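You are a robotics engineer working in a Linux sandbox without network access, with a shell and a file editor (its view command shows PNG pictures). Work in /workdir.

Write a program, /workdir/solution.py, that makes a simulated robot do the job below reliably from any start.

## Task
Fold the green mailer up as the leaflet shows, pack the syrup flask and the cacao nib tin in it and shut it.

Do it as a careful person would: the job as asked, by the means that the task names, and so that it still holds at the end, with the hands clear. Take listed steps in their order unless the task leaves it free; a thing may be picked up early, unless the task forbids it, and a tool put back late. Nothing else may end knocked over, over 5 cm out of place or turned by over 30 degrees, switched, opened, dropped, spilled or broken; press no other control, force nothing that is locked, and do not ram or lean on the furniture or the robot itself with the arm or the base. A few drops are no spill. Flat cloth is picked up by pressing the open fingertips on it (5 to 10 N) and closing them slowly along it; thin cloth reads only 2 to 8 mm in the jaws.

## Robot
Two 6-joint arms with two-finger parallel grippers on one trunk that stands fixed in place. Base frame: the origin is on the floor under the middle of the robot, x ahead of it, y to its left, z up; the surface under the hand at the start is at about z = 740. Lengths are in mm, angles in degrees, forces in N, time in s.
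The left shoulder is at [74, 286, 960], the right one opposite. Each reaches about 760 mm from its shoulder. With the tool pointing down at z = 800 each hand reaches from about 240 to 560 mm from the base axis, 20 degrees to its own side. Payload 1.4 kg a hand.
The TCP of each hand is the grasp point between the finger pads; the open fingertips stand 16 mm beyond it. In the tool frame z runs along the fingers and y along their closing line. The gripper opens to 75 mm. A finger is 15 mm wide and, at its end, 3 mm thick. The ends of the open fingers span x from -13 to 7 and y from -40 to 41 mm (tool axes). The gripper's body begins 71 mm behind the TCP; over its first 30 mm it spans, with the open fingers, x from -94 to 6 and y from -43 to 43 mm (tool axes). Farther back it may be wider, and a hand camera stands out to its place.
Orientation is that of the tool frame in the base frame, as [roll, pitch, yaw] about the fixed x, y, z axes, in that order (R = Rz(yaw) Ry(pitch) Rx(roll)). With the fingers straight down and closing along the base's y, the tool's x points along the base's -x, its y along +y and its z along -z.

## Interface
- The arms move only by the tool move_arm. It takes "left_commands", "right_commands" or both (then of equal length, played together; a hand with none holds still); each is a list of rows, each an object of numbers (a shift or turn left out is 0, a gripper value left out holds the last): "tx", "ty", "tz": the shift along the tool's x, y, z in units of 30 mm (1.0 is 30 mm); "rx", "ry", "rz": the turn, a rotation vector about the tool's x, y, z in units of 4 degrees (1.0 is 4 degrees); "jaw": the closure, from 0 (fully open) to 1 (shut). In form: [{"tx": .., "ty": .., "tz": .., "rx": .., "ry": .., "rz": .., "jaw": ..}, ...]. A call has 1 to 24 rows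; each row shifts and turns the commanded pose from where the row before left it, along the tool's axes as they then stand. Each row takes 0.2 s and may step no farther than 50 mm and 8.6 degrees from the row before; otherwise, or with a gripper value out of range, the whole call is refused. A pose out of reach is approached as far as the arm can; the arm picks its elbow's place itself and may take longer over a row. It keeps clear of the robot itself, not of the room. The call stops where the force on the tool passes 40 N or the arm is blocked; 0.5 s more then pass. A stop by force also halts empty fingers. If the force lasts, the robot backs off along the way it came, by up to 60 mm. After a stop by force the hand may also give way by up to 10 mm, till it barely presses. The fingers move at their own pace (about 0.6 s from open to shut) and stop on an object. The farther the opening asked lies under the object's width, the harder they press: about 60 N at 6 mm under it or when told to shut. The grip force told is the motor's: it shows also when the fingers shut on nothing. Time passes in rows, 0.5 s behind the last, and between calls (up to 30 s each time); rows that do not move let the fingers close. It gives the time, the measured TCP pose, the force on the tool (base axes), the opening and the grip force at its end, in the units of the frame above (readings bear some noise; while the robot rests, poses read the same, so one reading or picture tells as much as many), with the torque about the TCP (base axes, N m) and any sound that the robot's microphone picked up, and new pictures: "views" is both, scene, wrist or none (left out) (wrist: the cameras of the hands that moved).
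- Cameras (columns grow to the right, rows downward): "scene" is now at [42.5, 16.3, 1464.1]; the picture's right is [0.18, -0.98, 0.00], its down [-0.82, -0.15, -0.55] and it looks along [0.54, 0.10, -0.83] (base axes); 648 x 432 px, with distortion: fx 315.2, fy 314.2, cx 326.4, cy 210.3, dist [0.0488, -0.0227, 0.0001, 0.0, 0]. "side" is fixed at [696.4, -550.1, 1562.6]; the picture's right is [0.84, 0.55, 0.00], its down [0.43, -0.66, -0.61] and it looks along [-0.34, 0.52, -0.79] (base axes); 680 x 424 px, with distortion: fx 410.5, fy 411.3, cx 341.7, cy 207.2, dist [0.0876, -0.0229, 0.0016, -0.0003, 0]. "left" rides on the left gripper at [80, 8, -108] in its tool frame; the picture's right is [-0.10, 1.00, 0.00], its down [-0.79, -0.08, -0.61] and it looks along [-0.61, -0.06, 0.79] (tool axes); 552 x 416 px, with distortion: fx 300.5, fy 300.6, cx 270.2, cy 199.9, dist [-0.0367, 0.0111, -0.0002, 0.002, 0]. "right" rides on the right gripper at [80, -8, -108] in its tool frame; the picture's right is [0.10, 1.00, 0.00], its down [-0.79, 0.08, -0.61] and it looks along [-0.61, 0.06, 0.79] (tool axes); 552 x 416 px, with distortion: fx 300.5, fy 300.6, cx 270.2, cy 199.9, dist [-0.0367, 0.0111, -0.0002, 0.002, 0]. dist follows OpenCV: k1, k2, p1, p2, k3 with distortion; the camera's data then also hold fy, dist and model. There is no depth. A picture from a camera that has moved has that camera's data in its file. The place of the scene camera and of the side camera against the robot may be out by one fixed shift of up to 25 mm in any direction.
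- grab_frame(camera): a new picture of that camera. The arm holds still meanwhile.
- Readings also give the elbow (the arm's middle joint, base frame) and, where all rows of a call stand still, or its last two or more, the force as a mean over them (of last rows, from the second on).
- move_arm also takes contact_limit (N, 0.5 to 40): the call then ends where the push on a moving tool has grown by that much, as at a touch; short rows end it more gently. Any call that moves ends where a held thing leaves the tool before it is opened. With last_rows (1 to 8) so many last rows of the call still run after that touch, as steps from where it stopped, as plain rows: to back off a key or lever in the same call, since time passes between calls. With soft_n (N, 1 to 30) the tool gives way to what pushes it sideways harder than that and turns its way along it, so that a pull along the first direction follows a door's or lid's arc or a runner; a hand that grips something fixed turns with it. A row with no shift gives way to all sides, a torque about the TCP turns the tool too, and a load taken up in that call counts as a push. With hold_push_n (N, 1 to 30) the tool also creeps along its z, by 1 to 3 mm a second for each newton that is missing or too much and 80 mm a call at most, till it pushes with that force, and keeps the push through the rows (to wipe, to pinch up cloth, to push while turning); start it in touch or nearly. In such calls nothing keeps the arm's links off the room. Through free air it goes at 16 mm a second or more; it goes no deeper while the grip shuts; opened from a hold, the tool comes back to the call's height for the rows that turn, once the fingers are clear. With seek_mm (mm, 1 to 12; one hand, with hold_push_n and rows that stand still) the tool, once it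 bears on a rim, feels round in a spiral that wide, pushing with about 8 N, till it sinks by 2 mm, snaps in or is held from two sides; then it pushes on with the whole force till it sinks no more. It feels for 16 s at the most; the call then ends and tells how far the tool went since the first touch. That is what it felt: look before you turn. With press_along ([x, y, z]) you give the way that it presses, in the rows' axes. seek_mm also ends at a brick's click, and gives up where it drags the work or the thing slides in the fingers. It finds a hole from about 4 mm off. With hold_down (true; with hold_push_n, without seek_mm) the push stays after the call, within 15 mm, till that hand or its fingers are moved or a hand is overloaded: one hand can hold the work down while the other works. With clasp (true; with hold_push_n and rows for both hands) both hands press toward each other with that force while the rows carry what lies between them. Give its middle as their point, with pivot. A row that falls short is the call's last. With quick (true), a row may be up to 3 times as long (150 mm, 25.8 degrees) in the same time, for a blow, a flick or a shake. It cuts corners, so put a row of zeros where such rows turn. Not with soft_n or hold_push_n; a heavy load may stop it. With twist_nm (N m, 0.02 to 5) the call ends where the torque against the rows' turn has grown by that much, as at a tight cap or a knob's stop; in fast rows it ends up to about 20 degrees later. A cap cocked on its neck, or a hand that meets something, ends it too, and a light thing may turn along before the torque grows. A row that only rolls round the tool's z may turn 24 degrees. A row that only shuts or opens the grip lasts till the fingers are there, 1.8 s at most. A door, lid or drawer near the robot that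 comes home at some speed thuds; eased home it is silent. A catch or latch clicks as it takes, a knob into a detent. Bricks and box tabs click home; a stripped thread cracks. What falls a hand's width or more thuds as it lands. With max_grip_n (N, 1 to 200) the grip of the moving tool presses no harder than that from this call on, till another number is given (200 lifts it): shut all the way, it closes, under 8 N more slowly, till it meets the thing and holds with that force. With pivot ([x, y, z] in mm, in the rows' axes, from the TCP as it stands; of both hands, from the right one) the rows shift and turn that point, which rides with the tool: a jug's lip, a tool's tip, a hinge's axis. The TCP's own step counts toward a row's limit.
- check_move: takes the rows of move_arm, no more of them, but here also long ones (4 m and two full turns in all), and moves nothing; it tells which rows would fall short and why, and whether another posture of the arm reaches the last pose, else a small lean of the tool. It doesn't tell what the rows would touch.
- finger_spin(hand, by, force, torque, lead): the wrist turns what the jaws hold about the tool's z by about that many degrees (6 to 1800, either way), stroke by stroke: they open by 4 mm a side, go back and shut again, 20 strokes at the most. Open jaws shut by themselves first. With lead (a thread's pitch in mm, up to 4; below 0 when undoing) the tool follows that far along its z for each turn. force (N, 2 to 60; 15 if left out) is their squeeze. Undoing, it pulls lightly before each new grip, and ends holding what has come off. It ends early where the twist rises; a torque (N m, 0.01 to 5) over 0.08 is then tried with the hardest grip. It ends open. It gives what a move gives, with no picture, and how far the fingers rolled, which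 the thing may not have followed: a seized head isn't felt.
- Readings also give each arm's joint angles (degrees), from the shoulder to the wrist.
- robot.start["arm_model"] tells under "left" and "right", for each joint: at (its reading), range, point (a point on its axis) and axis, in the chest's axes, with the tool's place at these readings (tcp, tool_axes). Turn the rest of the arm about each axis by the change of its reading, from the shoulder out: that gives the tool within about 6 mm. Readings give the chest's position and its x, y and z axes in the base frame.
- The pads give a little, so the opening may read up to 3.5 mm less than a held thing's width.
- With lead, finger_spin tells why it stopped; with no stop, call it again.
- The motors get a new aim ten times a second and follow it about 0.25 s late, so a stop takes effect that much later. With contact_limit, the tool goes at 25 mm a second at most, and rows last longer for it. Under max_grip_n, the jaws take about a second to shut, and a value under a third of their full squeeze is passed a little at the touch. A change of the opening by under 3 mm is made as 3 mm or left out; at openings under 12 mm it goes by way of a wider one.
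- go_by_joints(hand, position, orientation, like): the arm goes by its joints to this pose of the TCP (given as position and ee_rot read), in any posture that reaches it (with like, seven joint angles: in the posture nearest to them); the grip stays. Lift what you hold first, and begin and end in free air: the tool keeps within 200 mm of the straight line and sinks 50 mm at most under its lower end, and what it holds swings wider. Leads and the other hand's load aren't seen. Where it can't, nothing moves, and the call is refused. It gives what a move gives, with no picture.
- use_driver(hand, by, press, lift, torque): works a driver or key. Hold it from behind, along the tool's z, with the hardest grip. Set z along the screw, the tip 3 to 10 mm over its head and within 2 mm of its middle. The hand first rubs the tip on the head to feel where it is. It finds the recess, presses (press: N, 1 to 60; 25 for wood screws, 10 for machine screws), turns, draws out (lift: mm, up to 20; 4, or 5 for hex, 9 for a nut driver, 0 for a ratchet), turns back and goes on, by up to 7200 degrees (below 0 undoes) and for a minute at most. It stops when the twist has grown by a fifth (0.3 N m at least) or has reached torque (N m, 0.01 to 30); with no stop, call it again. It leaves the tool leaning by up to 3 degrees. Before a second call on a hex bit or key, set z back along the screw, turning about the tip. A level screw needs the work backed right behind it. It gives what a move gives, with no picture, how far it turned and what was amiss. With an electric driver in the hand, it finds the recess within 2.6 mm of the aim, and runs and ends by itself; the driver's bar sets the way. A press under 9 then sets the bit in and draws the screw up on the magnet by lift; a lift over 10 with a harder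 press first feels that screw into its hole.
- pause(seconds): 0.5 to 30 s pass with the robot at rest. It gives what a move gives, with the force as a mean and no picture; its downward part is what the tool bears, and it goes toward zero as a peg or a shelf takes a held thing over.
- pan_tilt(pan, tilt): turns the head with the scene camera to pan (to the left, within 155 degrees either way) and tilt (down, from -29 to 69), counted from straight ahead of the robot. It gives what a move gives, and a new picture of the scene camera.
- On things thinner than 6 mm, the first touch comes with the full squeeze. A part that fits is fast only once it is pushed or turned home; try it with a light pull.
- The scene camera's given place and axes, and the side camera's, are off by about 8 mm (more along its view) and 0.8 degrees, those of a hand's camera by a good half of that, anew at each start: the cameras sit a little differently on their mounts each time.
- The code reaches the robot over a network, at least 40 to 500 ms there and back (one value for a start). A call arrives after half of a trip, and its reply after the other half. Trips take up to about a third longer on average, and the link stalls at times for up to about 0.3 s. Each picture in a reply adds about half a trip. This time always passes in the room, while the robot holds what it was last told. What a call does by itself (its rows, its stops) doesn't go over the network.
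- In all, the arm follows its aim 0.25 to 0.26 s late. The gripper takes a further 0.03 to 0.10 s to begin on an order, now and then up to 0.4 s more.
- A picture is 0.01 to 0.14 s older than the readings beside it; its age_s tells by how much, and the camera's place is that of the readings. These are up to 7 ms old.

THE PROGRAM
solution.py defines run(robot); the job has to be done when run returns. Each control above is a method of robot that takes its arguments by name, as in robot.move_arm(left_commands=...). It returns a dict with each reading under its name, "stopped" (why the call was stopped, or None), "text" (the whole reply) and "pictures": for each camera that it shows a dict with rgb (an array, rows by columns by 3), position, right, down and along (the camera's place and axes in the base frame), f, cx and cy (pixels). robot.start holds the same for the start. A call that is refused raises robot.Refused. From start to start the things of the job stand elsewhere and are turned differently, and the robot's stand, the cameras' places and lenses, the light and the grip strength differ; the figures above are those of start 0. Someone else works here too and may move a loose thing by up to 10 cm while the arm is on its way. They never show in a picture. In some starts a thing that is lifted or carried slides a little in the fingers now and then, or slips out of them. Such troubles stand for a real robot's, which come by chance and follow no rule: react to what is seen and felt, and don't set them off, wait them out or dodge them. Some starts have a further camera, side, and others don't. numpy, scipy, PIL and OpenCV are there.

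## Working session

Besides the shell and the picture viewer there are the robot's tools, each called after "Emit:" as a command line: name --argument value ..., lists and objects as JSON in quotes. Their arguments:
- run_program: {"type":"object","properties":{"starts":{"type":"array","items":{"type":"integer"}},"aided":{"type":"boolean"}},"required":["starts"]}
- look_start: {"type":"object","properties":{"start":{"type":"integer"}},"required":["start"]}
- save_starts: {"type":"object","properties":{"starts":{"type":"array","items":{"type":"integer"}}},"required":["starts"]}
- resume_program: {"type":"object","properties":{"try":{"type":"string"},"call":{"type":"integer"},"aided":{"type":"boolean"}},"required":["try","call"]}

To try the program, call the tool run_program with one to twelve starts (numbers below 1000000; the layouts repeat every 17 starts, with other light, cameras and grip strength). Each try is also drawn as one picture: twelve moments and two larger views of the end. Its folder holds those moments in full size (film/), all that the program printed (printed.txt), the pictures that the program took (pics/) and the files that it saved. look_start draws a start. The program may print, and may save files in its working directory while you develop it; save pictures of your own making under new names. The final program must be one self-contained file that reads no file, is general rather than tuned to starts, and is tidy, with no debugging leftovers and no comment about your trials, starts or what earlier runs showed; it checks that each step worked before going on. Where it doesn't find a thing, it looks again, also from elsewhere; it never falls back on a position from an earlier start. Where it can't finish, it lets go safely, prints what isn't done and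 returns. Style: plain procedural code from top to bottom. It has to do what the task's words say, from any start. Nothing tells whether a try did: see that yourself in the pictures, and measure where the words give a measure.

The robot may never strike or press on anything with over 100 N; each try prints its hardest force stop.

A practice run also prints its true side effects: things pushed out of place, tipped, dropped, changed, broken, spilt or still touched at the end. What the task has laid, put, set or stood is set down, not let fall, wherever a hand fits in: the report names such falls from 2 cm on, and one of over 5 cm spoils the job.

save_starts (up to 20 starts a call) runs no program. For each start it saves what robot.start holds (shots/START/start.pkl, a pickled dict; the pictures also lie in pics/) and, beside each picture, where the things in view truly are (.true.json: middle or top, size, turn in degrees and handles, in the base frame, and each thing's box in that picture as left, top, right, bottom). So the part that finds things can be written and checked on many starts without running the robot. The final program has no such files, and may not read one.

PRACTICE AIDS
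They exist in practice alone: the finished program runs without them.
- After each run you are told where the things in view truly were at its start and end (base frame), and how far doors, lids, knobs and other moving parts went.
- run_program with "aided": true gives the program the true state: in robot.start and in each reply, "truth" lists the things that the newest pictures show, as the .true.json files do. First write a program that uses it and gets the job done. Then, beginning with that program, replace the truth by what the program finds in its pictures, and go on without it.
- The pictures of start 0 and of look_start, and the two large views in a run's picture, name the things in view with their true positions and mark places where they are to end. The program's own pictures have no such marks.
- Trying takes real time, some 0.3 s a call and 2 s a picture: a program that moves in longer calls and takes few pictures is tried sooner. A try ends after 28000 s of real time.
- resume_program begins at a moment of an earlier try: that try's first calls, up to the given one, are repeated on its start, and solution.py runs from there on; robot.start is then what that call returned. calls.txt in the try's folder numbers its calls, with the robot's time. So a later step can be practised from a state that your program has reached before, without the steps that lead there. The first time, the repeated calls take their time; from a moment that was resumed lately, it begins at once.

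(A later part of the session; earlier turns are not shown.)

```bash
cd /workdir; cat cams.py mailer.py eyes.py
```

```text
# ---------------------------------------------------------------- cameras

def camera_pose(picture):
    u, _, v = np.linalg.svd(np.column_stack([picture['right'], picture['down'], picture['along']]))
    return vec(*picture['position']), u @ v


def project(picture, pose, points):
    Y = (np.asarray(points, float) - pose[0]) @ pose[1]
    z = np.maximum(Y[..., 2], 5)
    x, y = Y[..., 0] / z, Y[..., 1] / z
    k1, k2, p1, p2, k3 = picture.get('dist', np.zeros(5))
    r = np.minimum(x * x + y * y, 2.5)
    g = 1 + r * (k1 + r * (k2 + r * k3))
    return np.stack([picture['f'] * (x * g + 2 * p1 * x * y + p2 * (r + 2 * x * x)) + picture['cx'],
                     picture.get('fy', picture['f']) * (y * g + p1 * (r + 2 * y * y) + 2 * p2 * x * y)
                     + picture['cy']], -1)


def sample(image, uv):
    return cv2.remap(image, np.float32(uv[..., 0]), np.float32(uv[..., 1]), cv2.INTER_LINEAR)


def mount(hand, x):
    p, R = S['mount'][hand]
    return p + x[15:18], rv(x[18:21]) @ R


HALF = np.array([(0, -114.6), (7, -117.5), (10, -124.6), (93, -124.6), (93, -122.5), (120, -121), (143, -108),
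                 (143, -62), (140, -58.8), (93, -58.8), (93, -57.2), (163.5, -57.2), (163.5, -53.2), (235.7, -50.8),
                 (235.7, 50.8), (163.5, 53.2), (163.5, 57.2), (93, 57.2), (93, 58.8), (140, 58.8), (143, 62),
                 (143, 108), (120, 121), (93, 122.5), (83, 127), (100, 131.7), (112.5, 138.3), (125, 148.7),
                 (135, 161), (142.5, 174), (142.5, 207.5), (83, 229), (83, 236), (77.7, 236), (77.7, 279),
                 (75.5, 288), (69, 295), (60, 297.3), (0, 297.3)], float)
OUTLINE = np.vstack([HALF, HALF[-2:0:-1] * [-1, 1]])


def rim(polygon, step=4.0):
    """Points along an anticlockwise polygon, and their outward normals."""
    points, normals = [], []
    for a, b in zip(polygon, np.roll(polygon, -1, 0)):
        n = int(norm(b - a) / step)
        for k in range(n):
            points.append([*(a + (b - a) * (k + .5) / n), 0])
            normals.append(unit([b[1] - a[1], a[0] - b[0], 0]))
    return np.array(points), np.array(normals)


def fit_flat(picture, pose, search=10):
    """The camera's pose against the flat blank, from the blank's outline, with its information matrix."""
    p, R = pose
    image = cv2.GaussianBlur(picture['rgb'].astype(np.float32), (0, 0), .7)
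    red = image[..., 0].copy()
    green = np.float32((image[..., 1] > 1.15 * red) & (image[..., 1] > 40))
    bright = np.float32((red > 100) & (image[..., 1] < 1.1 * red))
    edge, N = rim(OUTLINE)
    soft = cv2.GaussianBlur(green - bright, (0, 0), 3)
    turns = [R @ rv([a, b, 0]) for a in range(-search, search + 1) for b in range(-search, search + 1)]
    scores = [sample(soft, project(picture, (p, Q), np.stack([edge - 4 * N, edge + 4 * N]))) for Q in turns]
    R = turns[np.argmax([np.maximum(v[0], 0) @ np.maximum(-v[1], 0) for v in scores])]
    for reach in (14, 9, 5, 3, 3):
        P = edge + np.outer(((p - edge) * N).sum(1) < 0, [0, 0, CARD])
        uv = project(picture, (p, R), P)
        n = (project(picture, (p, R), P + np.cross([0, 0, 1], N)) - uv)[:, ::-1] * [1, -1]
        n *= (np.sign(((project(picture, (p, R), P + N) - uv) * n).sum(1)) / (np.hypot(*n.T) + 1e-9))[:, None]
        s = np.arange(-reach - 4, reach + 4.1, .5)
        lines = uv[:, None] + s[None, :, None] * n[:, None]
        values = sample(red, lines)
        slope = values[:, 9:-7] - values[:, 7:-9]
        good = slope * (sample(green, lines)[:, :-16] > .9) * (sample(bright, lines)[:, 16:] > .9)
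        i = np.arange(len(P))
        k = np.clip(np.argmax(good * np.exp(-(s[8:-8] / reach) ** 2 / 2), 1), 1, good.shape[1] - 2)
        ok = (good[i, k] > 12) & ((P - p) @ R[:, 2] > 30)
        if ok.sum() < 40:
            return None
        bend = np.minimum(slope[i, k - 1] - 2 * slope[i, k] + slope[i, k + 1], -1e-3)
        offset = s[8:-8][k] + .5 * np.clip(.5 * (slope[i, k - 1] - slope[i, k + 1]) / bend, -1, 1)
        found = uv + offset[:, None] * n

        def misses(x):
            d = project(picture, (p + x[:3], rv(x[3:]) @ R), P[ok]) - found[ok]
            return np.r_[(d * n[ok]).sum(1), x[:3] / 20, x[3:] / 5]

        fit = least_squares(misses, np.zeros(6), loss='cauchy', f_scale=reach / 4)
        p, R = p + fit.x[:3], rv(fit.x[3:]) @ R
    if np.median(abs(fit.fun)) > .7:
        return None
    spread = 2 * np.linalg.inv(fit.jac.T @ fit.jac) + np.diag([.5] * 3 + [.1] * 3) ** 2
    return dict(pose=(p, R), count=int(ok.sum()), weight=np.linalg.cholesky(np.linalg.inv(spread)).T)


def fingertips(hand, reply):
    """Pairs of (point in the fingertip frame, its pixel) for the finger ends in a wrist picture."""
    picture, gap = reply['pictures'][hand], reply[hand + '_opening']
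    pairs = []
    for y in ((-gap / 2 - 1, gap / 2 + 1) if gap > 20 else (0,)):
        point = vec(5.5, y, 0)
        u, v = np.int32(project(picture, S['mount'][hand], point)) - [45, 35]
        patch = cv2.GaussianBlur(picture['rgb'][v:v + 80, u:u + 90, 1].astype(np.float32), (0, 0), .6)
        patch = cv2.resize(patch, None, fx=4, fy=4, interpolation=cv2.INTER_CUBIC)
        dark = np.percentile(patch[-40:], 12)
        level = (dark + np.percentile(patch[:60], 40)) / 2
        for _ in range(2):
            count, labels, stats, _ = cv2.connectedComponentsWithStats(np.uint8(patch < level))
            rooted = [k for k in range(1, count) if stats[k, 1] + stats[k, 3] == len(patch) and stats[k, 1] > 24]
            if not rooted:
                break
            k = max(rooted, key=lambda j: stats[j, 4])
            top = stats[k, 1]
            columns = np.nonzero(labels[top:top + 10] == k)[1]
            above = patch[top - 20:top - 8, int(columns.mean())].mean()
            level = (patch[top + 10:top + 24, int(columns.mean())].mean() + above) / 2
        else:
            if np.ptp(columns) < 56 and above > 1.4 * dark:
                pairs.append((point, vec(u + (columns.mean() + .5) / 4 - .5, v + top / 4 - .5)))
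    return pairs


def box_frame(x):
    return vec(x[0], x[1], TABLE), rot(2, x[2])


def calibrate(views, tips, lenses, guess, spread):
    """Fit both arms' errors and the blank's place to wrist views of the blank and of the fingertips."""
    def unpack(y):
        arms = {h: ARM_MEAN + ARM_SPREAD * y[3 + 21 * k:24 + 21 * k] for k, h in enumerate(HANDS)}
        return guess + spread * y[:3], arms

    def misses(y):
        place, arms = unpack(y)
        out = []
        for h in HANDS:
            m = mount(h, arms[h])
            out += [(project(lenses[h], m, point) - pixel) / .7 for point, pixel in tips[h]]
            if views[h]:
                for view, *pose in zip(views[h], *true_poses(h, np.array([v['q'] for v in views[h]]), arms[h])):
                    p, R = compose(invert(box_frame(place)), compose(pose, m))
                    turn = np.degrees(cv2.Rodrigues(R @ view['pose'][1].T)[0][:, 0])
                    out.append(view['weight'] @ np.r_[p - view['pose'][0], turn])
        r = np.concatenate(out)
        return np.r_[y, r / (1 + r * r / 4) ** .25]

    fit = least_squares(misses, np.zeros(45))
    S['place'], S['arm'] = unpack(fit.x)
    return float(np.sqrt(np.mean(fit.fun[45:] ** 2)))


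# ---------------------------------------------------------------- the mailer

# each panel's parent, a point of its crease, the way it extends from there and its corners, in the flat blank
PANELS = {
    'base': (None, (0, 0), (0, 0), [(-93.2, -56.5), (93.2, -56.5), (93.2, 56.5), (-93.2, 56.5)]),
    'front': ('base', (0, -56.5), (0, -1), [(-90, -124.6), (90, -124.6), (90, -56.5), (-90, -56.5)]),
    'back': ('base', (0, 56.5), (0, 1), [(-90, 56.5), (90, 56.5), (90, 125.6), (-90, 125.6)]),
    'lid': ('back', (0, 125.6), (0, 1), [(-82, 125.6), (82, 125.6), (82, 235.3), (-82, 235.3)]),
    'tuck': ('lid', (0, 235.3), (0, 1), [(-77.7, 235.3), (77.7, 235.3), (77.7, 283), (72, 293), (60, 297.3),
                                         (-60, 297.3), (-72, 293), (-77.7, 283)])}
for which in HANDS:
    for part, parent, corners in (
            (' wall', 'base', [(93.2, 57.2), (93.2, -57.2), (162.3, -57.2), (162.3, 57.2)]),
            (' top', which + ' wall', [(162.3, 53.2), (162.3, -53.2), (169, -53.2), (169, 53.2)]),
            (' lining', which + ' top', [(169, 53.2), (169, -53.2), (236.5, -50.8), (236.5, 50.8)]),
            (' front ear', 'front', [(90, -58.8), (90, -122.5), (120, -121), (143, -108), (143, -59.5)]),
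            (' back ear', 'back', [(90, 58.8), (90, 122.5), (120, 121), (143, 108), (143, 59.5)]),
            (' wing', 'lid', [(82, 127), (82, 229), (142.5, 207.5), (142.5, 174), (125, 148.7), (104, 133)])):
        PANELS[which + part] = (parent, (-side(which) * corners[0][0], 0), (-side(which), 0),
                                [(-side(which) * x, y) for x, y in corners])


def panel(name, folds):
    """The pose that takes the flat blank to where this panel is, given the angles of the creases."""
    parent, point, way, _ = PANELS[name]
    if parent is None:
        return np.zeros(3), np.eye(3)
    point, R = vec(*point, CARD / 2), rv(vec(way[1], -way[0], 0) * folds.get(name, 0))
    return compose(panel(parent, folds), (point - R @ point, R))


def on(name, folds, point):
    p, R = panel(name, folds)
    return p + R @ vec(*point)


def cut_sides(name):
    """The sides of a panel that are cut edges, not creases."""
    corners = np.array(PANELS[name][3])
    creases = [(point, way) for key, (parent, point, way, _) in PANELS.items() if parent and name in (key, parent)]
    pairs = [[k, (k + 1) % len(corners)] for k in range(len(corners))]
    return [pair for pair in pairs if all(abs((corners[pair] - point) @ way).max() > .1 for point, way in creases)]


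CUTS = {name: cut_sides(name) for name in PANELS}
SLOTS = np.array([[(x * u, y * v, CARD) for u, v in ((85.3, 17.5), (90, 17.5), (90, 41), (85.3, 41))]
                  for x in (1, -1) for y in (1, -1)])


def ori(hand, yaw=0, out=0, back=0):
    """Fingers down in the mailer's axes: yaw 0 has the camera to the front, 90 to the hand's own side;
    the hand leans out to that side and back toward the robot."""
    s = side(hand)
    return rv([back, -s * out, 0]) @ rot(2, 90 - s * yaw) @ DOWN


def at(p, R, push=(0, 0, 0), point=(0, 0, 0), twist=(0, 0, 0)):
    """A spot given in the mailer's axes."""
    axes = S['box'][1]
    return spot(compose(S['box'], (vec(*p), R)), axes @ vec(*push), point, axes @ vec(*twist))


def local(pose):
    return compose(invert(S['box']), pose)


# ---------------------------------------------------------------- seeing the mailer

PLATE = [(170, -400, 893), (170, 400, 893), (-100, 400, 893), (-100, -400, 893)]
View = namedtuple('View', 'picture pose colours green known')


def balanced(picture):
    """The picture with the table top made white."""
    rgb = cv2.GaussianBlur(picture['rgb'].astype(np.float32), (0, 0), .5)
    light = rgb.min(2)
    return rgb / np.median(rgb[light >= np.percentile(light, 80)], 0)


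def warm(colours):
    red, green, blue = np.moveaxis(colours, 2, 0)
    return (red - blue > .22 * (red + blue) + .015) & (red > 1.1 * green)


def view_of(picture, pose):
    """How much of each pixel is green card, and which pixels the robot does not hide."""
    colours, square = balanced(picture), np.ones((3, 3), np.uint8)
    excess = colours[..., 1] - colours[..., 0]
    tint = excess / (colours[..., 1] + colours[..., 0] + .03)
    pure = np.clip((tint / np.median(np.r_[.25, tint[tint > .12]]) - .3) / .45, 0, 1)
    wide = np.ones((5, 5), np.uint8)
    share = np.clip(1.12 * excess / np.maximum(cv2.dilate(cv2.blur(excess, (3, 3)), wide), .05), 0, 1)
    green = np.maximum(pure, share * cv2.dilate(pure, wide))
    links, hands = np.zeros((2, *green.shape), np.uint8)
    for h in HANDS:
        tips, _, joints, _ = (value[0] for value in chain(h, ik(h, reading(h))[0]))
        for mask, a, b, width in ((links, joints[1], joints[2], 100), (links, joints[2], joints[3], 95),
                                  (hands, joints[3], tips, 280)):
            depth = ((a + b) / 2 - pose[0]) @ pose[1][:, 2]
            if depth > 150:
                cv2.line(mask, *np.int32(project(picture, pose, [a, b])).tolist(), 1, int(picture['f'] * width / depth))
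    cv2.fillConvexPoly(links, np.int32(project(picture, pose, PLATE)), 1)
    dark = hands & (colours.max(2) < .52) & (pure < .3) & ~warm(colours)
    dark = cv2.morphologyEx(dark, cv2.MORPH_OPEN, np.ones((4, 4), np.uint8))
    return View(picture, pose, colours, green, np.float32(links | cv2.dilate(dark, square, iterations=2) == 0))


def drawn(view, place, folds, window):
    """The mailer's green faces as they would show in a window (left, top, width, height) of a view."""
    pose = compose(invert(box_frame(place)), view.pose)
    canvas, slabs = np.zeros((window[3] * 3, window[2] * 3), np.uint8), []
    for name, (_, _, _, corners) in PANELS.items():
        p, R = panel(name, folds)
        heights = (0, CARD) if (pose[0] - p) @ R[:, 2] > CARD / 2 else (CARD, 0)
        slabs.append((name, np.array([[(x, y, z) for x, y in corners] for z in heights]) @ R.T + p))

    def pixels(points):
        return np.int32((project(view.picture, pose, points) - window[:2] + 1 / 3) * 48)

    for name, slab in sorted(slabs, key=lambda s: -norm(s[1].mean((0, 1)) - pose[0])):
        far, near = pixels(slab)
        cv2.fillConvexPoly(canvas, cv2.convexHull(np.vstack([far, near])), 255, 8, 4)
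        for i, j in CUTS[name]:
            cv2.fillConvexPoly(canvas, np.array([far[i], far[j], near[j], near[i]]), 0, 8, 4)
        cv2.fillConvexPoly(canvas, near, 255, 8, 4)
        if name == 'base':
            cv2.fillPoly(canvas, list(pixels(SLOTS)), 0, 8, 4)
    return np.float32(cv2.resize(canvas, window[2:], interpolation=cv2.INTER_AREA)) / 255


def search_mailer(view, place, folds, turns):
    """Where in the whole picture the mailer fits best."""
    signs, best = (2 * view.green - 1) * view.known, (-np.inf, None)
    size = signs.shape[::-1]
    for turn in turns:
        u, v = np.int32(project(view.picture, view.pose, vec(*place[:2], TABLE))).tolist()
        shape = drawn(view, place + [0, 0, turn], folds, (u - 150, v - 150, 300, 300))
        scores = cv2.filter2D(signs, -1, shape, anchor=(150, 150), borderType=cv2.BORDER_CONSTANT)
        if scores.max() > best[0]:
            best = scores.max(), vec(*on_table(view, np.unravel_index(scores.T.argmax(), size))[:2], place[2] + turn)
    return best[1]


def on_table(view, pixel, height=0):
    """The point of a level over the table that shows at a pixel."""
    ray = vec(0, 0, 1)
    for _ in range(6):
        ray[:2] += (pixel - project(view.picture, (np.zeros(3), np.eye(3)), ray * 100)) / view.picture['f']
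    ray = view.pose[1] @ ray
    return view.pose[0] + ray * (TABLE + height - view.pose[0][2]) / ray[2]


def fit_mailer(view, place, folds, free=(), scan=()):
    """The mailer's place and the angles of the free creases that match a view best, and the share left amiss.
    The creases in scan are tried through their whole range."""
    names = list(dict.fromkeys([*scan, *free]))
    reach = np.array([(x, y, z) for x in (-260, 260) for y in (-150, 320) for z in (0, 130)], float)
    corners = project(view.picture, compose(invert(box_frame(place)), view.pose), reach)
    low, high = (np.int32(np.clip(c, 0, view.green.shape[::-1])).tolist() for c in (corners.min(0), corners.max(0)))
    window = *low, high[0] - low[0], high[1] - low[1]
    green, known = (image[low[1]:high[1], low[0]:high[0]] for image in (view.green, view.known))
    x = vec(*place, *(folds.get(name, 0) for name in names))
    steps = vec(1.5, 1.5, .5, *[2.5] * len(names))
    most = vec(*[np.inf] * 3, *({'front': 94, 'back': 94, 'lid': 92}.get(name, 140) for name in names))

    def misses(y, blur):
        wrong = (drawn(view, y[:3], {**folds, **dict(zip(names, y[3:]))}, window) - green) * known
        return cv2.GaussianBlur(wrong, (0, 0), blur).ravel()

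    for blur in (3, 1.5, .8):
        for k in range(3, 3 + len(scan) * (blur > 1)):
            trials = [np.r_[x[:k], angle, x[k + 1:]] for angle in (x[k], *np.arange(0, min(most[k], 121), 8))]
            x = min(trials, key=lambda y: norm(misses(y, .8)))
        for _ in range(4):
            r = misses(x, blur)
            J = np.array([misses(x + d, blur) - misses(x - d, blur) for d in np.diag(steps)]).T / 2
            move_by = -np.linalg.solve(J.T @ J + .02 * np.eye(len(x)), J.T @ r)
            trials = [np.minimum(x + steps * np.clip(move_by * f, -6, 6), most) for f in (0, .5, 1, 2)]
            x = min(trials, key=lambda y: norm(misses(y, blur)))
            if abs(move_by).max() < .15:
                break
    folds = {**folds, **dict(zip(names, x[3:].tolist()))}
    shape = drawn(view, x[:3], folds, window) * known
    near_it = cv2.dilate(shape, np.ones((9, 9), np.uint8)) > .5
    return x[:3], folds, float((abs(misses(x, 1.2)).reshape(shape.shape)[near_it] > .5).sum() / (shape.sum() + 1))


# ---------------------------------------------------------------- seeing the flask and the tin

# length (without the flask's cap), width and height
ITEMS = {'syrup flask': vec(92, 52, 22), 'cacao nib tin': vec(80, 52, 20)}


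def item_mask(view, name):
    """The pixels that have an item's colour."""
    red, _, blue = np.moveaxis(view.colours, 2, 0)
    return np.uint8(warm(view.colours) & ((red > .55) & (red - blue > .3) if name == 'syrup flask' else red < .62))


def block(view, size, place, floor=0):
    """The outline in a view of a block that stands on the table."""
    corners = np.array([(x, y, z) for x in (-.5, .5) for y in (-.5, .5) for z in (0, 1)]) * size + [0, 0, floor]
    p, R = box_frame(place)
    return cv2.convexHull(np.float32(project(view.picture, view.pose, corners @ R.T + p)))[:, 0]


def find_item(view, name):
    """The place (x, y, turn) of an item that lies flat on the table, or None."""
    size, found = ITEMS[name], []
    red, green, blue = np.moveaxis(view.colours, 2, 0)
    stain = np.clip(2 * (red - blue) if name == 'syrup flask' else 1.7 - 2 * green - view.green, 0, 1)

    def contrasts(place, width):
        outline = block(view, size - [1, 1, 0], place)
        sides = np.roll(outline, -1, 0) - outline
        lengths = np.hypot(*sides.T)
        points = outline[:, None] + np.linspace(.1, .9, 9)[:, None] * sides[:, None]
        normals = (sides[:, ::-1] * [1, -1] / lengths[:, None])[:, None] * width
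        steps = sample(stain, points - normals) - sample(stain, points + normals)
        return steps, sample(view.known, points) * lengths[:, None] / (9 * lengths.sum())

    def score(place, width):
        return -np.multiply(*contrasts(place, width)).sum()

    mask = cv2.morphologyEx(item_mask(view, name), cv2.MORPH_CLOSE, np.ones((5, 5), np.uint8))
    for contour in cv2.findContours(mask, cv2.RETR_EXTERNAL, cv2.CHAIN_APPROX_NONE)[0]:
        place = vec(*on_table(view, np.float32(cv2.minAreaRect(contour)[0]), size[2] * .7)[:2], 0)
        area = cv2.contourArea(block(view, size, place))
        if not (150 < place[0] < 850 and abs(place[1]) < 750
                and .35 * area < cv2.contourArea(cv2.convexHull(contour)) < 1.5 * area):
            continue
        pixel = area ** .5 / 30
        place = min((place + [x, y, turn] for x in (-7, 0, 7) for y in (-7, 0, 7) for turn in range(-90, 90, 12)),
                    key=lambda guess: score(guess, 2 * pixel))
        for width in (1.6 * pixel, max(.9, .6 * pixel)):
            place = minimize(score, place, width, 'Nelder-Mead',
                             options=dict(initial_simplex=place + 3 * np.eye(4, 3), xatol=.2, fatol=.002)).x
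        steps, weights = contrasts(place, max(1.2, pixel))
        found.append(((weights * (steps > .2)).sum(), place))
    sure, place = max(found, key=lambda f: f[0], default=(0, None))
    return place if sure > .62 else None
```

```bash
cd /workdir; cat harness.py; cat sm.sh; cat st.sh; cat sew2.py; cat sc.py; cat dry.py | head -120
```

```text
import pickle, time, zlib, base64, sys, traceback
np.set_printoptions(precision=0, suppress=True, linewidth=250)
LAY=[(317,-108),(377,31),(287,2),(391,127),(297,15),(353,101),(321,-153),(277,-43),(375,32),(372,40),(376,-27),(455,-57),(361,14),(423,70),(329,-63),(365,48),(284,-37)]
CAP=1400; LOG=[]; CALLS=[0]; TRUE={}; SEEN={}; REC=[]; PICS=[0]
NAME={'front wall':'front','back wall':'back','lid':'lid','tuck flap':'tuck'}
for h_ in HANDS:
    for a_,b_ in (('outer wall','wall'),('wall top','top'),('inner wall','lining'),('front ear','front ear'),('back ear','back ear'),('lid wing','wing')): NAME[h_+' '+a_]=h_+' '+b_
def short(n): return n if ' ' not in n else n[0].upper()+''.join(w[0] for w in n.split()[1:]) if 'ear' in n else n[0].upper()+n.split()[1][:3]
def log(*a):
    with open('out.txt','a') as f: f.write(' '.join(str(x) for x in a)+'\n')
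def iv(v): return '('+' '.join('%d'%round(x) for x in v)+')'
class Spy:
    def __init__(s,r): s.r=r; s.start=r.start
    def __getattr__(s,n):
        f=getattr(s.r,n)
        if n=='Refused': return f
        def g(**k):
            o=f(**k); CALLS[0]+=1
            if o.get('t',0)>s.start['t']+CAP: raise SystemError('time cap')
            for t in o.get('truth',[]):
                if 'now' in t and t['name'][13:] in NAME: TRUE[NAME[t['name'][13:]]]=round(t['now'])
                elif t['name']=='green mailer': TRUE['box']=iv([*t['centre'],t['yaw'],t['tilt']])
                elif t['name'] in ITEMS: TRUE[t['name'][:5]]=iv([*t['centre'],t['yaw'],t['tilt']])
            if n=='go_by_joints':
                h=k['hand']; log(CALLS[0],'t%.0f'%o['t'],'RESEAT',h,*['%s %s'%(iv(reading(h,r)[0]-S['command'][h][0]),iv(rlog(reading(h,r)[1]@S['command'][h][1].T))) for r in (S['reply'],o)],o['stopped'])
            return o
        return g
def changes():
    o=['%s=%s'%(short(k),v) for k,v in TRUE.items() if v!=SEEN.get(k,0) and (isinstance(v,str) or abs(v-SEEN.get(k,0))>1)]
    SEEN.update({k:v for k,v in TRUE.items() if isinstance(v,str) or abs(v-SEEN.get(k,0))>1}); return ' '.join(o)
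def caller():
    f=sys._getframe(2)
    while f and f.f_code.co_name in ('g','moved','move','go','go_both','play','near','make_up','pinches','rolled','<dictcomp>','track','insist','press_home','survey_at_home','pinch','<listcomp>','<lambda>','survey','survey_','scene_view','<genexpr>','wrist_view','find_item_'): f=f.f_back
    return '%s:%d'%(f.f_code.co_name,f.f_lineno-OFFSET)
play_=play
def play(spots,jaws,options):
    n=CALLS[0]; aims={h:path[-1] for h,path in spots.items()}
    try: play_(spots,jaws,options)
    finally:
        if CALLS[0]>n: moved(aims,S['reply'])
def moved(k,o):
    parts=[]; B=S.get('box',(np.zeros(3),np.eye(3)))
    for h in HANDS:
        if h in k:
            p=here(h).p; d=B[1].T@(k[h].p-p)
            parts.append('%s%s lag%s F%s o%.0f'%(h[0],iv(B[1].T@(p-B[0])),iv(d),iv(B[1].T@vec(*o[h+'_ft_force'])),o[h+'_opening']))
            if 'stand_end' in caller(): parts.append('roll %.1f/%.1f'%tuple(np.degrees(np.arcsin((B[1].T@R)[2,1]*np.sign((B[1].T@R)[1,1]))) for R in (here(h).R,k[h].R)))
    log(CALLS[0],'t%.0f'%o['t'],caller(),*parts,'|',changes(),*['!! '+str(o[x])[:150] for x in ('heard','stopped') if o.get(x)],*(['!! SHORT '+re.search(r'\w+ hand out of reach.*',o['text'])[0][:260]] if 'as far as the arm can' in o['text'] else []))
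lid_=lid_from_side
def lid_from_side():
    r=lid_(); log(CALLS[0],'  SIDE',round(r),'true',TRUE.get('lid'),TRUE.get('tuck'),'place',iv(REC[-1]['out'][0]),'amiss %.2f'%LAST[0]); return r
survey_,fit_,find_item_,attempt_,calibrate_,withdraw_,run_=survey,fit_mailer,find_item,attempt,calibrate,withdraw,run
LAST=[None]
def fit_mailer(view,place,folds,free=(),scan=()):
    r=fit_(view,place,folds,free,scan); LAST[0]=r[2]
    REC.append(dict(call=CALLS[0],pose=view.pose,known=np.packbits(view.known>.5),place=place,folds=dict(folds),free=tuple(free),scan=tuple(scan),out=r,true=dict(TRUE),picture={k:v for k,v in view.picture.items() if k!='rgb'},jpg=cv2.imencode('.png',view.picture['rgb'])[1] if r[2]>9 else None))
    return r
def survey(*free,**k):
    t=time.process_time(); who=caller()
    try: return survey_(*free,**k)
    finally:
        names=list(dict.fromkeys([*k.get('scan',()),*free]))
        log(CALLS[0],'  SURVEY',who,iv(S['place']),'true',TRUE.get('box'),'amiss %.2f'%LAST[0],*['%s %.0f/%s'%(short(n),S['folds'].get(n,0),TRUE.get(n)) for n in names],'cpu %.1f'%(time.process_time()-t),'|',changes())
def find_item(view,name):
    r=find_item_(view,name); log(CALLS[0],'  ITEM',name,None if r is None else iv(r),'true',TRUE.get(name[:5])); return r
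def calibrate(views,tips,*a):
    t=time.process_time(); r=calibrate_(views,tips,*a)
    log('  CAL',[len(v) for v in views.values()],[len(v) for v in tips.values()],'rms %.2f'%r,iv(S['place']),'true',TRUE.get('box'),'cpu %.1f'%(time.process_time()-t)); return r
def withdraw():
    log('  WITHDRAW',S['why'])
    for c in ('side','scene'):
        if c in S['robot'].start['pictures'] or c in S.get('cameras',()): S['robot'].grab_frame(camera=c)
    log(CALLS[0],'   ',changes()); withdraw_()
def plain(x):
    if isinstance(x,Spot): return ('Spot',*x)
    if isinstance(x,dict): return {k:plain(v) for k,v in x.items()}
    return x
def unplain(x):
    if isinstance(x,tuple) and x and isinstance(x[0],str) and x[0]=='Spot': return Spot(*x[1:])
    if isinstance(x,dict): return {k:unplain(v) for k,v in x.items()}
    return x
home_=survey_at_home; DONE=[]
def survey_at_home(*a,**k):
    global HOME
    key=TRUE0[0]
    if key in SHOVE and STAGE[0]-1==SHOVE[key][0] and not DONE:
        DONE.append(1); survey(*a,**k); keep=HOME; HOME=vec(*SHOVE[key][1]); log('  SHOVE',HOME)
        try: fetch_mailer()
        finally: HOME=keep
    return home_(*a,**k)
TRUE0=[None]
STAGE=[0]; FIRST=[0]
def attempt(step,*a):
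    k=STAGE[0]; STAGE[0]+=1
    if k<FIRST[0] or k>UPTO: return True
    if k==FIRST[0] and ST:
        FRESH=dict(S)
        S.update(unplain(STATE[0]['S'])); TRUE.update(STATE[0]['true']); SEEN.update(TRUE); CALLS[0]=STATE[0]['calls']; S['reply']={**STATE[0]['reply'],'pictures':{}}; S.update(upright=FRESH['upright'])
    S.setdefault('cameras',list(S['robot'].start.get('pictures',{})))
    state=dict(S=plain({x:v for x,v in S.items() if x not in('robot','reply')}),true=TRUE,calls=CALLS[0],stage=k,reply={x:v for x,v in S['reply'].items() if x not in('pictures','truth')})
    open('s%d.state'%k,'w').write(base64.b64encode(zlib.compress(pickle.dumps(state))).decode())
    log('== STAGE',k,step.__name__,*a,'call',CALLS[0],'t',S['reply']['t'],'real %.0f'%(time.time()-T0))
    def tried(*a):
        r=step(*a); log('== RESULT',k,step.__name__,r,'|',' '.join('%s=%s'%(short(n),v) for n,v in TRUE.items() if v)); return r
    try: return attempt_(tried,*a)
    finally: pickle.dump(REC,open('rec.pkl','wb'))
STATE=[]; T0=time.time()
def run(robot):
    spy=Spy(robot)
    for t in robot.start.get('truth',[]):
        if t['name']=='green mailer': TRUE0[0]=min(range(17),key=lambda j:norm(vec(*LAY[j])-t['centre'][:2]))
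    if ST:
        states=[pickle.loads(zlib.decompress(base64.b64decode(s))) for s in ST]
        STATE.append(min(states,key=lambda s:sum(norm(vec(*s['reply'][h+'_joint angles'])-robot.start[h+'_joint angles']) for h in HANDS if h+'_joint angles' in robot.start)+abs(s['reply']['t']-robot.start['t'])))
        FIRST[0]=STATE[0]['stage']; spy.start={**STATE[0]['reply'],'pictures':{h:dict(position=[0,0,0],right=[1,0,0],down=[0,1,0],along=[0,0,1]) for h in HANDS}}
    try: run_(spy)
    except Exception:
        log('CRASH',traceback.format_exc()); print('CRASH')
    log('== END t',S['reply']['t'],'real %.0f'%(time.time()-T0))
#!/bin/bash
for d in runs/$1_start*; do echo "--- ${d#*start}: $(grep -E '^== STAGE' $d/out.txt | awk '{printf "%s:%s ", $3, $(NF-4)}') $(awk '/^== STAGE/{s=$3} /WITHDRAW/{$1="";printf "[%s%s] ",s,substr($0,1,45)} /^== RESULT/{if($5!="True")printf "[%s %s] ",s,$5} /SHORT|CRASH/{printf "[%s %s %s] ",s,$3,"SHORT/CRASH"}' $d/out.txt)"; done
#!/bin/bash
# st.sh run first last [width]
awk -v a="== STAGE $2 " -v b="== STAGE $(( $3 + 1 )) " 'index($0,a){p=1} index($0,b){p=0} p{print}' runs/$1/out.txt | sed 's/stand_end_walls/sew/; s/amiss/am/; s/cpu [0-9.]*//; s/  */ /g' | cut -c1-${4:-175}
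import re,sys,glob,numpy as np
def yend(a,e): a,e=np.radians([a,e]); return 56.5+51.5*np.cos(a)-53*np.sin(a)*np.sin(e)
for f in sorted(sum((glob.glob('runs/%s_start*/out.txt'%r) for r in sys.argv[1:]),[])):
    tr={}; out=None; pend=None
    for l in open(f):
        for k,v in re.findall(r'\b(back|front|Lbe|Lfe)=(-?\d+)',l.split('|')[-1]): tr[k]=int(v)
        m=re.search(r'stand_end_walls:(\d+) l\((-?\d+) (-?\d+) (-?\d+)\).*F\((-?\d+) (-?\d+) (-?\d+)\) o(\d+) roll (\S+)/',l)
        if m:
            x,y,z,F,g,r=int(m[2]),int(m[3]),int(m[4]),int(m[7]),int(m[8]),float(m[9])
            if z>90:
                if out: print(out)
                out='%s y%d'%(f[5:8]+f[14:-8],y); n=0
            elif z<78: pend=(x,y,z,F,g,r)
            if z<78 and g>70: out+=' T[x%d y%d z%d F%d r%.0f b%d f%d d%.0f/%.0f]'%(x,y,z,F,r,tr['back'],tr['front'],y+g/2-yend(tr['back'],tr['Lbe']),g/2-y-yend(tr['front'],tr['Lfe']))
        m=re.search(r'SURVEY stand_end_walls.*back \d+/(\d+) front \d+/(\d+)',l)
        if m:
            b,fr=int(m[1]),int(m[2]); x,y,z,F,g,r=pend; n+=1
            if n<=4: out+=' [g%d x%d z%d F%d r%.0f b%d f%d d%.0f/%.0f]'%(g,x,z,F,r,b,fr,y+g/2-yend(b,tr['Lbe']),g/2-y-yend(fr,tr['Lfe']))
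        if 'RESULT 8' in l: print(out,l.split()[4]); out=None
    if out: print(out)
import re,sys,glob
for f in sorted(sum([glob.glob('runs/%s_start*/out.txt'%a) for a in sys.argv[1:]],[])):
    tr={}; o=[]; cur=None
    for l in open(f):
        if l.startswith('=='): st=l.split()[2]; continue
        for k,v in re.findall(r'\b([LR](?:wal|top|lin))=(-?\d+)',l.split('|')[-1]): tr[k]=int(v)
        m=re.search(r'scoop:(\d+) ([lr])\((-?\d+) (-?\d+) (-?\d+)\) lag\S+ \S+ \S+ F\((-?\d+) \S+ (-?\d+)\)',l)
        if m:
            H=m[2].upper(); a='/'.join(str(tr.get(H+p,0)) for p in('wal','top','lin'))
            if cur is None: cur=[]; o.append((st,m[2],cur))
            cur.append('%s,%s,F%s,%s[%s]'%(abs(int(m[3])),m[5],abs(int(m[6])),m[7],a))
        elif cur is not None:
            if 'WITHDRAW' in l: cur.append('FAIL')
            cur=None
    for st,h,c in o:
        if 'FAIL' in c or len(sys.argv)==2: print(f[5:8],f[14:-8],st,h,c[1],c[2],c[3],c[4],'FAIL'*('FAIL' in c))
"""python3 dry.py layout [first:last step] [frames]: run the program against a kinematic stand-in and report clearances"""
import sys,os,numpy as np,cv2,pickle,inspect
import model
from model import *
from mont import mont
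np.set_printoptions(precision=0,suppress=True,linewidth=200)
lay=int(sys.argv[1]); first,lastk=[int(a) for a in (sys.argv[2] if len(sys.argv)>2 else '0:99').split(':')]
want=[int(a) for a in sys.argv[3].split(',')] if len(sys.argv)>3 and sys.argv[3] else []
FAR=int(os.environ.get("FAR",600)); ALL=os.environ.get('ALL')
G={'__name__':'dry'}; src=''.join(open(f).read() for f in ('arms.py','cams.py','mailer.py','eyes.py','job.py')); st0=pickle.load(open('shots/%d/start.pkl'%lay,'rb'))
import truth as TR
T={t['name']:t for t in TR.truth(lay)} if isinstance(TR.truth(lay),list) else TR.truth(lay)
W={n:vec(*T[n]['centre'][:2],T[n]['yaw']) for n in ('green mailer','syrup flask','cacao nib tin')}
exec(compile(src,'solution.py','exec'),G); SS=G['S']
pend={}; gaps={h:75 for h in HANDS}; now={}; frames=[]; N=[0]; last=[None]; grip=[2]
rf=G['play']
def play(spots,*a): pend.update(spots); return rf(spots,*a)
G['play']=play
def survey(*a,**k):
    G['set_place'](SS['place'])
    for n in (*a,*k.get('scan',())): SS['folds'].setdefault(n,0)
    if inspect.stack()[1].function=='stand_end_walls': SS['folds'].update(front=SS['folds']['front']+2.5,back=SS['folds']['back']+3.5)
    return SS['folds']
def calibrate(*a): SS['place']=W['green mailer'].copy()
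class V:
    green=np.zeros((432,648),np.float32)
G.update(survey=survey,fit_mailer=lambda v,p,f,**k:(p,f,0),calibrate=calibrate,find_blank=lambda:(st0['pictures']['scene'],W['green mailer'].copy()),fit_flat=lambda *a:dict(pose=(np.zeros(3),np.eye(3))),
  fingertips=lambda *a:[],view_of=lambda *a:V,drawn=lambda *a:V.green,scene_view=lambda:V,wrist_view=lambda h:V,find_item=lambda v,n:W[n].copy(),in_mailer=lambda n:n in SS['packed'])
d0=G['drag']
def drag(ways,pull):
    d0(ways,pull)
    if len(ways)==2:
        a,b=ways['left'][-1],ways['right'][-1]; SS['place']=vec(*(a+b)[:2]/2,np.degrees(np.arctan2((b-a)[1],(b-a)[0])))
    elif not SS['folds']:
        w=list(ways.values())[0]
        for n in G['ITEMS']:
            if norm(W[n][:2]-w[0][:2])<5: W[n][:2]=w[-1][:2]
G['drag']=drag
class Fake:
    start=st0; t=0; Refused=KeyboardInterrupt
    def reply(s):
        r=dict(st0,stopped=None,text='',t=round(s.t,1)); r['heard']='click' if 'seat_wall' in [f.function for f in inspect.stack()] else None
        for h in now:
            p,R=G['commanded'](h,now[h]._replace(push=np.zeros(6))); r[h+'_position']=list(p-16*R[:,2]); r[h+'_ee_rot']=list(Rotation.from_matrix(R).as_euler('xyz',degrees=True)); r[h+'_opening']=gaps[h]
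            SS['command_dry']=1
        return r
    def pause(s,**k): s.t+=k['seconds']; return s.reply()
    def __getattr__(s,n): return lambda **k: s.reply()
    def move_arm(s,**k):
        hs=[h for h in HANDS if h+'_commands' in k]; n=len(k[hs[0]+'_commands']); s.t+=.2*n+.8; N[0]+=1
        st=[f for f in inspect.stack() if f.filename=='solution.py' and f.function not in('move','play','go','go_both','near','make_up','pinches','track','insist','press_home','pinch','run','attempt','<listcomp>')]
        fn=st[0].function; off=len(''.join(open(f).read() for f in ('arms.py','cams.py','mailer.py','eyes.py')).split('\n'))-1
        for h in HANDS: now.setdefault(h,SS['aim'][h])
        for h in hs:
            for r in k[h+'_commands']:
                assert np.hypot(np.hypot(r['tx'],r['ty']),r['tz'])*30<=50 and np.hypot(np.hypot(r['rx'],r['ry']),r['rz'])*4<=8.6,(fn,r)
        w={}; B=SS['box'] if 'box' in SS and fn!='measure_arms' else box_frame(W['green mailer']); A1=SS.get('folds',{})
        state=repr((B,A1)); still=state==last[0]; last[0]=state
        def note(key,v):
            if key not in w or v[0]<w[key][0]: w[key]=v
        items={n[:5]:cuboid(*[(-v/2,v/2) for v in G['ITEMS'][n][:2]],(0,22))@rot(2,W[n][2]).T+[*W[n][:2],740] for n in G['ITEMS'] if n not in SS['packed']}
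        for i in sorted(set(range(n-1,-1,-1 if n<8 else -2))):
            for h in hs:
                now[h]=pend[h][i]; r=k[h+'_commands'][i]
                if 'jaw' in r: gaps[h]=max(75*(1-r['jaw']),52 if fn=='pick' else 8 if fn in('wrap','sink_tabs') else 2)
            act={h:arm_parts(h,(now[h].p-now[h].R@now[h].point,now[h].R),gaps[h]) for h in HANDS}
            cp={h:G['commanded'](h,now[h]) for h in HANDS}; com={h:arm_parts(h,cp[h],gaps[h]) for h in HANDS}
            box=box_parts(A1,B)
            note('hands',clearance(act['left'],act['right'],40)+(i,)); note('cmd',clearance(com['left'],com['right'],30)+(i,))
            for h in hs:
                q,m=ik(h,cp[h]); note('ik',(round(m),h[0],np.int32(q),i))
                note('plate',clearance({k:v for k,v in com[h].items() if k not in('upper',)},{'':PLATE},40)+(h[0],i))
                big={k:v for k,v in act[h].items() if not k.endswith('.0')}
                note('table',min((round(v[:,2].min()-740,1),k,h[0],i) for k,v in big.items()))
                if fn not in('pick','pack'): note('item',clearance(big,items,25)+(h[0],i))
            for h in HANDS:
                big={k:v for k,v in act[h].items() if not k.endswith('.0')}
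                if i==n-1 or still: note('box'+h[0],clearance(big,box,15)+(i,))
        note("far",(-round(max(v[:,0].max() for v in box.values()))*(fn.startswith("fold_") or fn.startswith("crease")),)); note('boxitem',clearance(box,items,25)); note('boxplate',clearance(box,{'':PLATE},25))
        lim=dict(hands=25,cmd=15,ik=10,plate=15,table=5,boxl=4,boxr=4,far=-FAR,item=15,boxitem=15,boxplate=20)
        o=['| %s %s'%(k,' '.join(str(x) for x in v)) for k,v in w.items() if v[0]<lim[k]]
        if o or ALL: print(N[0],'t%.0f'%s.t,fn,st[0].lineno-off,''.join(h[0] for h in hs),n,*o)
        if N[0] in want:
            g=[(act['left'],(200,140,90)),(act['right'],(90,140,220)),(box,(90,190,90)),(items,(60,60,160)),({'':PLATE},(120,120,120))]; L=B[0]+[0,0,70]; zoom=float(os.environ.get('Z',750))
            for e in ((-700,0,330),(-80,-750,200),(-60,0,900)):
                im=render(g[:4] if e[0]<-500 else g,L+e,L,(440,360),zoom); cv2.putText(im,str(N[0]),(4,16),0,.6,(0,0,0)); frames.append(im)
        return s.reply()
at0=G['attempt']; K=[0]
PRE={3:((350,0,-90),{}),4:((368,5,-90),dict(front=71,back=56))}
PRE[5]=PRE[4]
PRE[6]=((368,0,-90),{'front':55,'back':55,'left front ear':80,'left back ear':80})
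PRE[7]=((368,0,-90),{**PRE[6][1],'right front ear':80,'right back ear':80})
PRE[8]=((368,0,-90),{**PRE[7][1],'right wall':62,'back':46})
PRE[9]=((368,0,-90),{**PRE[7][1],'front':88,'back':88,**{'right '+k:90 for k in('wall','top','lining','front ear','back ear')}})
PRE[10]=((368,0,-90),{'front':90,'back':90,**{h+' '+k:90 for h in HANDS for k in('wall','top','lining','front ear','back ear')}})
PRE[11]=PRE[12]=PRE[10]
PRE[13]=((385,0,-90),{**PRE[10][1],'left wing':93,'right wing':93})
PRE[14]=((385,0,-90),{**PRE[13][1],'tuck':60,'lid':0})
def attempt(step,*a):
    k=K[0]; K[0]+=1
    if k<first or k>lastk: return True
    if k==first and k>0:
        G['set_place'](PRE[k][0] if k in PRE else W['green mailer']); SS['folds']=dict(PRE[k][1]) if k in PRE else {}; SS['limit']=float(os.environ.get('LIM',660))
        if os.environ.get('P'): G['set_place'](eval(os.environ['P']))
        if k>2:
            for n,s in zip(G['ITEMS'],(1,-1)): W[n][:2]=400,430*s
        if k>10: SS['packed']=list(G['ITEMS'])[:k-10]
        for h in HANDS: now[h]=SS['aim'][h]=spot((vec(290,340*side(h),935),DOWN)); SS['command'][h]=G['commanded'](h,now[h])
        SS['reply']=SS['robot'].reply()
    r=step(*a); print('==',k,step.__name__,*a,r,'t%.0f'%SS['robot'].t,'calls',N[0],SS['place']); return True
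G['attempt']=attempt
G['tip']=lambda h:(now[h].p-now[h].R@now[h].point,now[h].R) if h in now else G['corrected'](h,G['reading'](h))
G['run'](Fake())
if frames: mont(frames,'v/a.png',3)
```

```bash
cd /workdir; mkdir -p bak/050; cp arms.py cams.py mailer.py eyes.py job.py bak/050/; ./st.sh 050_start149 9 9 200 | head -70
```

```text
== STAGE 9 close_left_wall call 200 t 428.2 real 1613
201 SURVEY close_left_wall:628 (373 7 -88) true (379 5 741 -88 0) am 0.00 Lwal -6/0 Ltop 7/0 Llin 2/0 back 89/88 front 86/89 Lfe 85/83 Lbe 88/86 | 
202 t433 close_left_wall:633 r(87 -5 39) lag(3 -3 -3) F(0 1 0) o44 | box=(379 5 742 -88 0)
203 t435 close_left_wall:634 r(88 -4 38) lag(2 -4 -2) F(1 0 1) o9 | box=(380 7 742 -88 0)
204 t436 close_left_wall:635 r(84 0 40) lag(6 -8 -4) F(-1 0 14) o9 | 
205 t438 scoop:223 l(-245 -1 24) lag(1 -4 -4) F(0 0 1) o40 | 
206 t440 scoop:225 l(-246 -7 1) lag(3 2 -3) F(0 1 3) o40 | 
207 t443 scoop:227 l(-238 -7 19) lag(3 2 -2) F(-3 -1 0) o40 | Llin=3 Ltop=3 Lwal=4
208 t445 scoop:229 l(-246 -8 2) lag(2 3 1) F(-1 -1 4) o40 | Llin=1 Ltop=1 Lwal=0
209 t447 scoop:231 l(-233 0 3) lag(12 -5 0) F(-7 0 3) o40 | box=(382 0 741 -89 0)
210 t450 scoop:234 l(-252 -7 21) lag(2 2 -1) F(1 3 0) o40 | 
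211 t452 scoop:225 l(-245 -6 1) lag(2 1 -3) F(0 -1 7) o40 | 
212 t454 scoop:227 l(-232 -9 18) lag(-3 4 -1) F(-1 -1 0) o40 | Lwal=5
213 t456 scoop:229 l(-247 -6 2) lag(3 1 0) F(-2 -1 6) o40 | Lwal=0
214 t459 scoop:231 l(-232 -1 3) lag(11 -4 0) F(-8 0 1) o40 | 
215 t461 scoop:234 l(-251 -9 20) lag(1 4 0) F(0 1 0) o40 | 
216 t463 scoop:225 l(-246 -7 1) lag(3 2 -3) F(-1 1 7) o40 | 
217 t465 scoop:227 l(-227 -5 20) lag(-8 0 -3) F(0 0 -2) o40 | 
218 t468 scoop:229 l(-247 -10 1) lag(3 5 1) F(0 -2 4) o40 | 
219 t470 scoop:231 l(-232 -1 3) lag(11 -4 0) F(-8 -1 4) o40 | 
220 t473 scoop:234 l(-251 -9 20) lag(1 4 0) F(0 -1 0) o40 | 
221 t474 scoop:225 l(-246 -10 1) lag(3 5 -3) F(-1 0 8) o40 | 
222 t477 scoop:227 l(-232 -9 17) lag(-3 4 0) F(-1 -1 0) o40 | Lwal=4
223 t479 scoop:229 l(-249 -9 1) lag(5 4 0) F(-1 -1 5) o40 | Lwal=0
224 t482 scoop:231 l(-232 -1 3) lag(11 -4 0) F(-7 0 4) o40 | box=(382 -1 741 -89 0)
225 t484 scoop:234 l(-252 -9 19) lag(2 4 1) F(0 1 0) o40 | 
 WITHDRAW the left finger did not get under the side wall
227 
228 t486 withdraw:879 l(-235 -2 24) lag(1 1 -1) F(0 1 1) o40 | 
229 t487 withdraw:880 l(-245 -9 96) lag(0 5 2) F(1 0 -1) o40 | 
230 t488 withdraw:881 l(-246 -11 162) lag(1 7 3) F(0 -1 -2) o40 | 
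231 t490 withdraw:883 l(-336 -74 195) lag(0 2 0) F(0 2 1) o40 | 
232 t491 withdraw:879 r(93 -4 35) lag(-2 1 3) F(0 0 0) o29 | box=(383 -1 741 -89 0)
233 t492 withdraw:880 r(92 -10 108) lag(-1 -3 2) F(0 1 -1) o29 | 
234 t493 withdraw:881 r(92 -11 162) lag(-1 -2 3) F(0 0 -2) o29 | 
235 t496 withdraw:883 r(344 -89 194) lag(0 -5 1) F(0 1 -1) o29 | 
236 SURVEY close_left_wall:628 (377 1 -89) true (383 -1 741 -89 0) am 0.00 Lwal -6/0 Ltop 1/0 Llin 10/0 back 88/88 front 86/89 Lfe 87/83 Lbe 88/86 | 
237 t501 close_left_wall:633 r(88 -6 40) lag(2 -2 -4) F(2 -1 1) o44 | box=(383 -1 742 -89 0)
238 t503 close_left_wall:634 r(89 -5 39) lag(1 -3 -3) F(0 1 1) o9 | box=(384 2 741 -89 0) Rtop=89 Rlin=91
239 t504 close_left_wall:635 r(84 0 41) lag(6 -8 -5) F(-2 0 13) o9 | box=(384 2 742 -89 0)
240 t506 scoop:223 l(-247 -6 23) lag(3 1 -3) F(0 -2 0) o40 | 
241 t508 scoop:225 l(-246 -10 1) lag(3 5 -3) F(-1 -2 5) o40 | 
242 t510 scoop:227 l(-239 -10 17) lag(4 5 0) F(-3 2 -1) o40 | Ltop=3 Lwal=3
243 t512 scoop:229 l(-247 -9 1) lag(3 4 0) F(1 -3 2) o40 | Ltop=1 Lwal=0
244 t515 scoop:231 l(-221 -10 2) lag(0 5 0) F(-2 0 0) o40 | Lwal=4
245 t516 scoop:233 l(-214 -10 3) lag(-1 5 0) F(-1 1 -2) o40 | Ltop=3
246 t517 raise_door:444 l(-178 -9 30) lag(4 4 0) F(-1 -1 -1) o75 | box=(384 2 742 -89 1) Llin=6 Ltop=7 Lwal=16
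247 t520 raise_door:445 l(-99 -5 64) lag(-1 0 -3) F(-2 0 -2) o75 | box=(385 1 742 -89 1) Llin=1 Ltop=1 Lwal=88 Lfe=89 Lbe=89
248 t523 close_left_wall:640 l(-237 -7 102) lag(0 2 -1) F(1 0 0) o75 | box=(385 1 742 -89 0)
249 SURVEY close_left_wall:641 (379 1 -89) true (385 1 742 -89 0) am 0.00 Lwal 35/88 | 
250 t525 roll_wall:588 l(-237 -19 34) lag(2 5 -2) F(2 -1 1) o20 | Lwal=41
251 t528 wrap:536 l(-127 -16 52) lag(2 2 -2) F(-2 1 -1) o58 | box=(384 1 742 -89 0) Lwal=88
252 t529 wrap:537 l(-100 -19 54) lag(1 5 0) F(-1 1 1) o58 | Llin=11 Ltop=46 Lwal=90
253 t532 wrap:538 l(-101 -25 50) lag(3 11 5) F(-2 -3 3) o58 | box=(384 1 741 -89 0) Llin=16 Ltop=100
254 t534 wrap:542 l(-100 -20 13) lag(4 6 0) F(0 -1 2) o35 | Llin=58
255 t535 wrap:543 l(-100 -21 13) lag(4 7 0) F(0 -1 1) o35 | 
256 t536 wrap:543 l(-101 -20 12) lag(5 12 1) F(1 -3 0) o35 | box=(385 1 742 -89 0)
257 t536 wrap:543 l(-102 -19 11) lag(6 17 3) F(0 -2 2) o35 | 
258 t538 wrap:546 l(-93 -14 12) lag(2 13 2) F(1 -2 1) o8 | box=(386 -2 741 -90 0) Llin=109 Ltop=71
259 t540 sink_tabs:563 l(-87 -13 12) lag(-4 11 2) F(4 3 19) o8 | 
260 t542 sink_tabs:565 l(-87 -12 11) lag(-4 10 3) F(3 -1 18) o9 | Llin=100 Ltop=81 !! click, click
261 t543 sink_tabs:565 l(-87 -12 9) lag(-4 10 5) F(2 0 15) o9 | 
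262 t545 sink_tabs:565 l(-87 -12 8) lag(-4 10 6) F(1 1 15) o9 | 
263 t547 sink_tabs:566 l(-93 -10 14) lag(3 2 1) F(1 1 0) o30 | 
264 t550 sink_tabs:567 l(-151 -13 132) lag(1 3 -2) F(1 0 1) o30 | box=(386 -2 742 -90 0)
265 SURVEY roll_wall:591 (380 -2 -90) true (386 -2 741 -90 0) am 0.00 Lwal 89/90 Ltop 35/81 Llin 78/99 | box=(386 -2 741 -90 0)
266 t554 seat_wall:575 l(-69 -5 100) lag(3 2 0) F(0 0 0) o0 | lid=-2
267 t557 seat_wall:576 l(-70 -3 69) lag(4 0 3) F(1 1 24) o0 | Llin=88 Ltop=92
268 t561 seat_wall:577 l(-150 -14 129) lag(0 4 1) F(0 1 -1) o0 | 
269 t562 close_left_wall:643 r(90 -7 35) lag(0 -1 1) F(0 0 0) o44 | box=(387 -2 742 -89 1)
```

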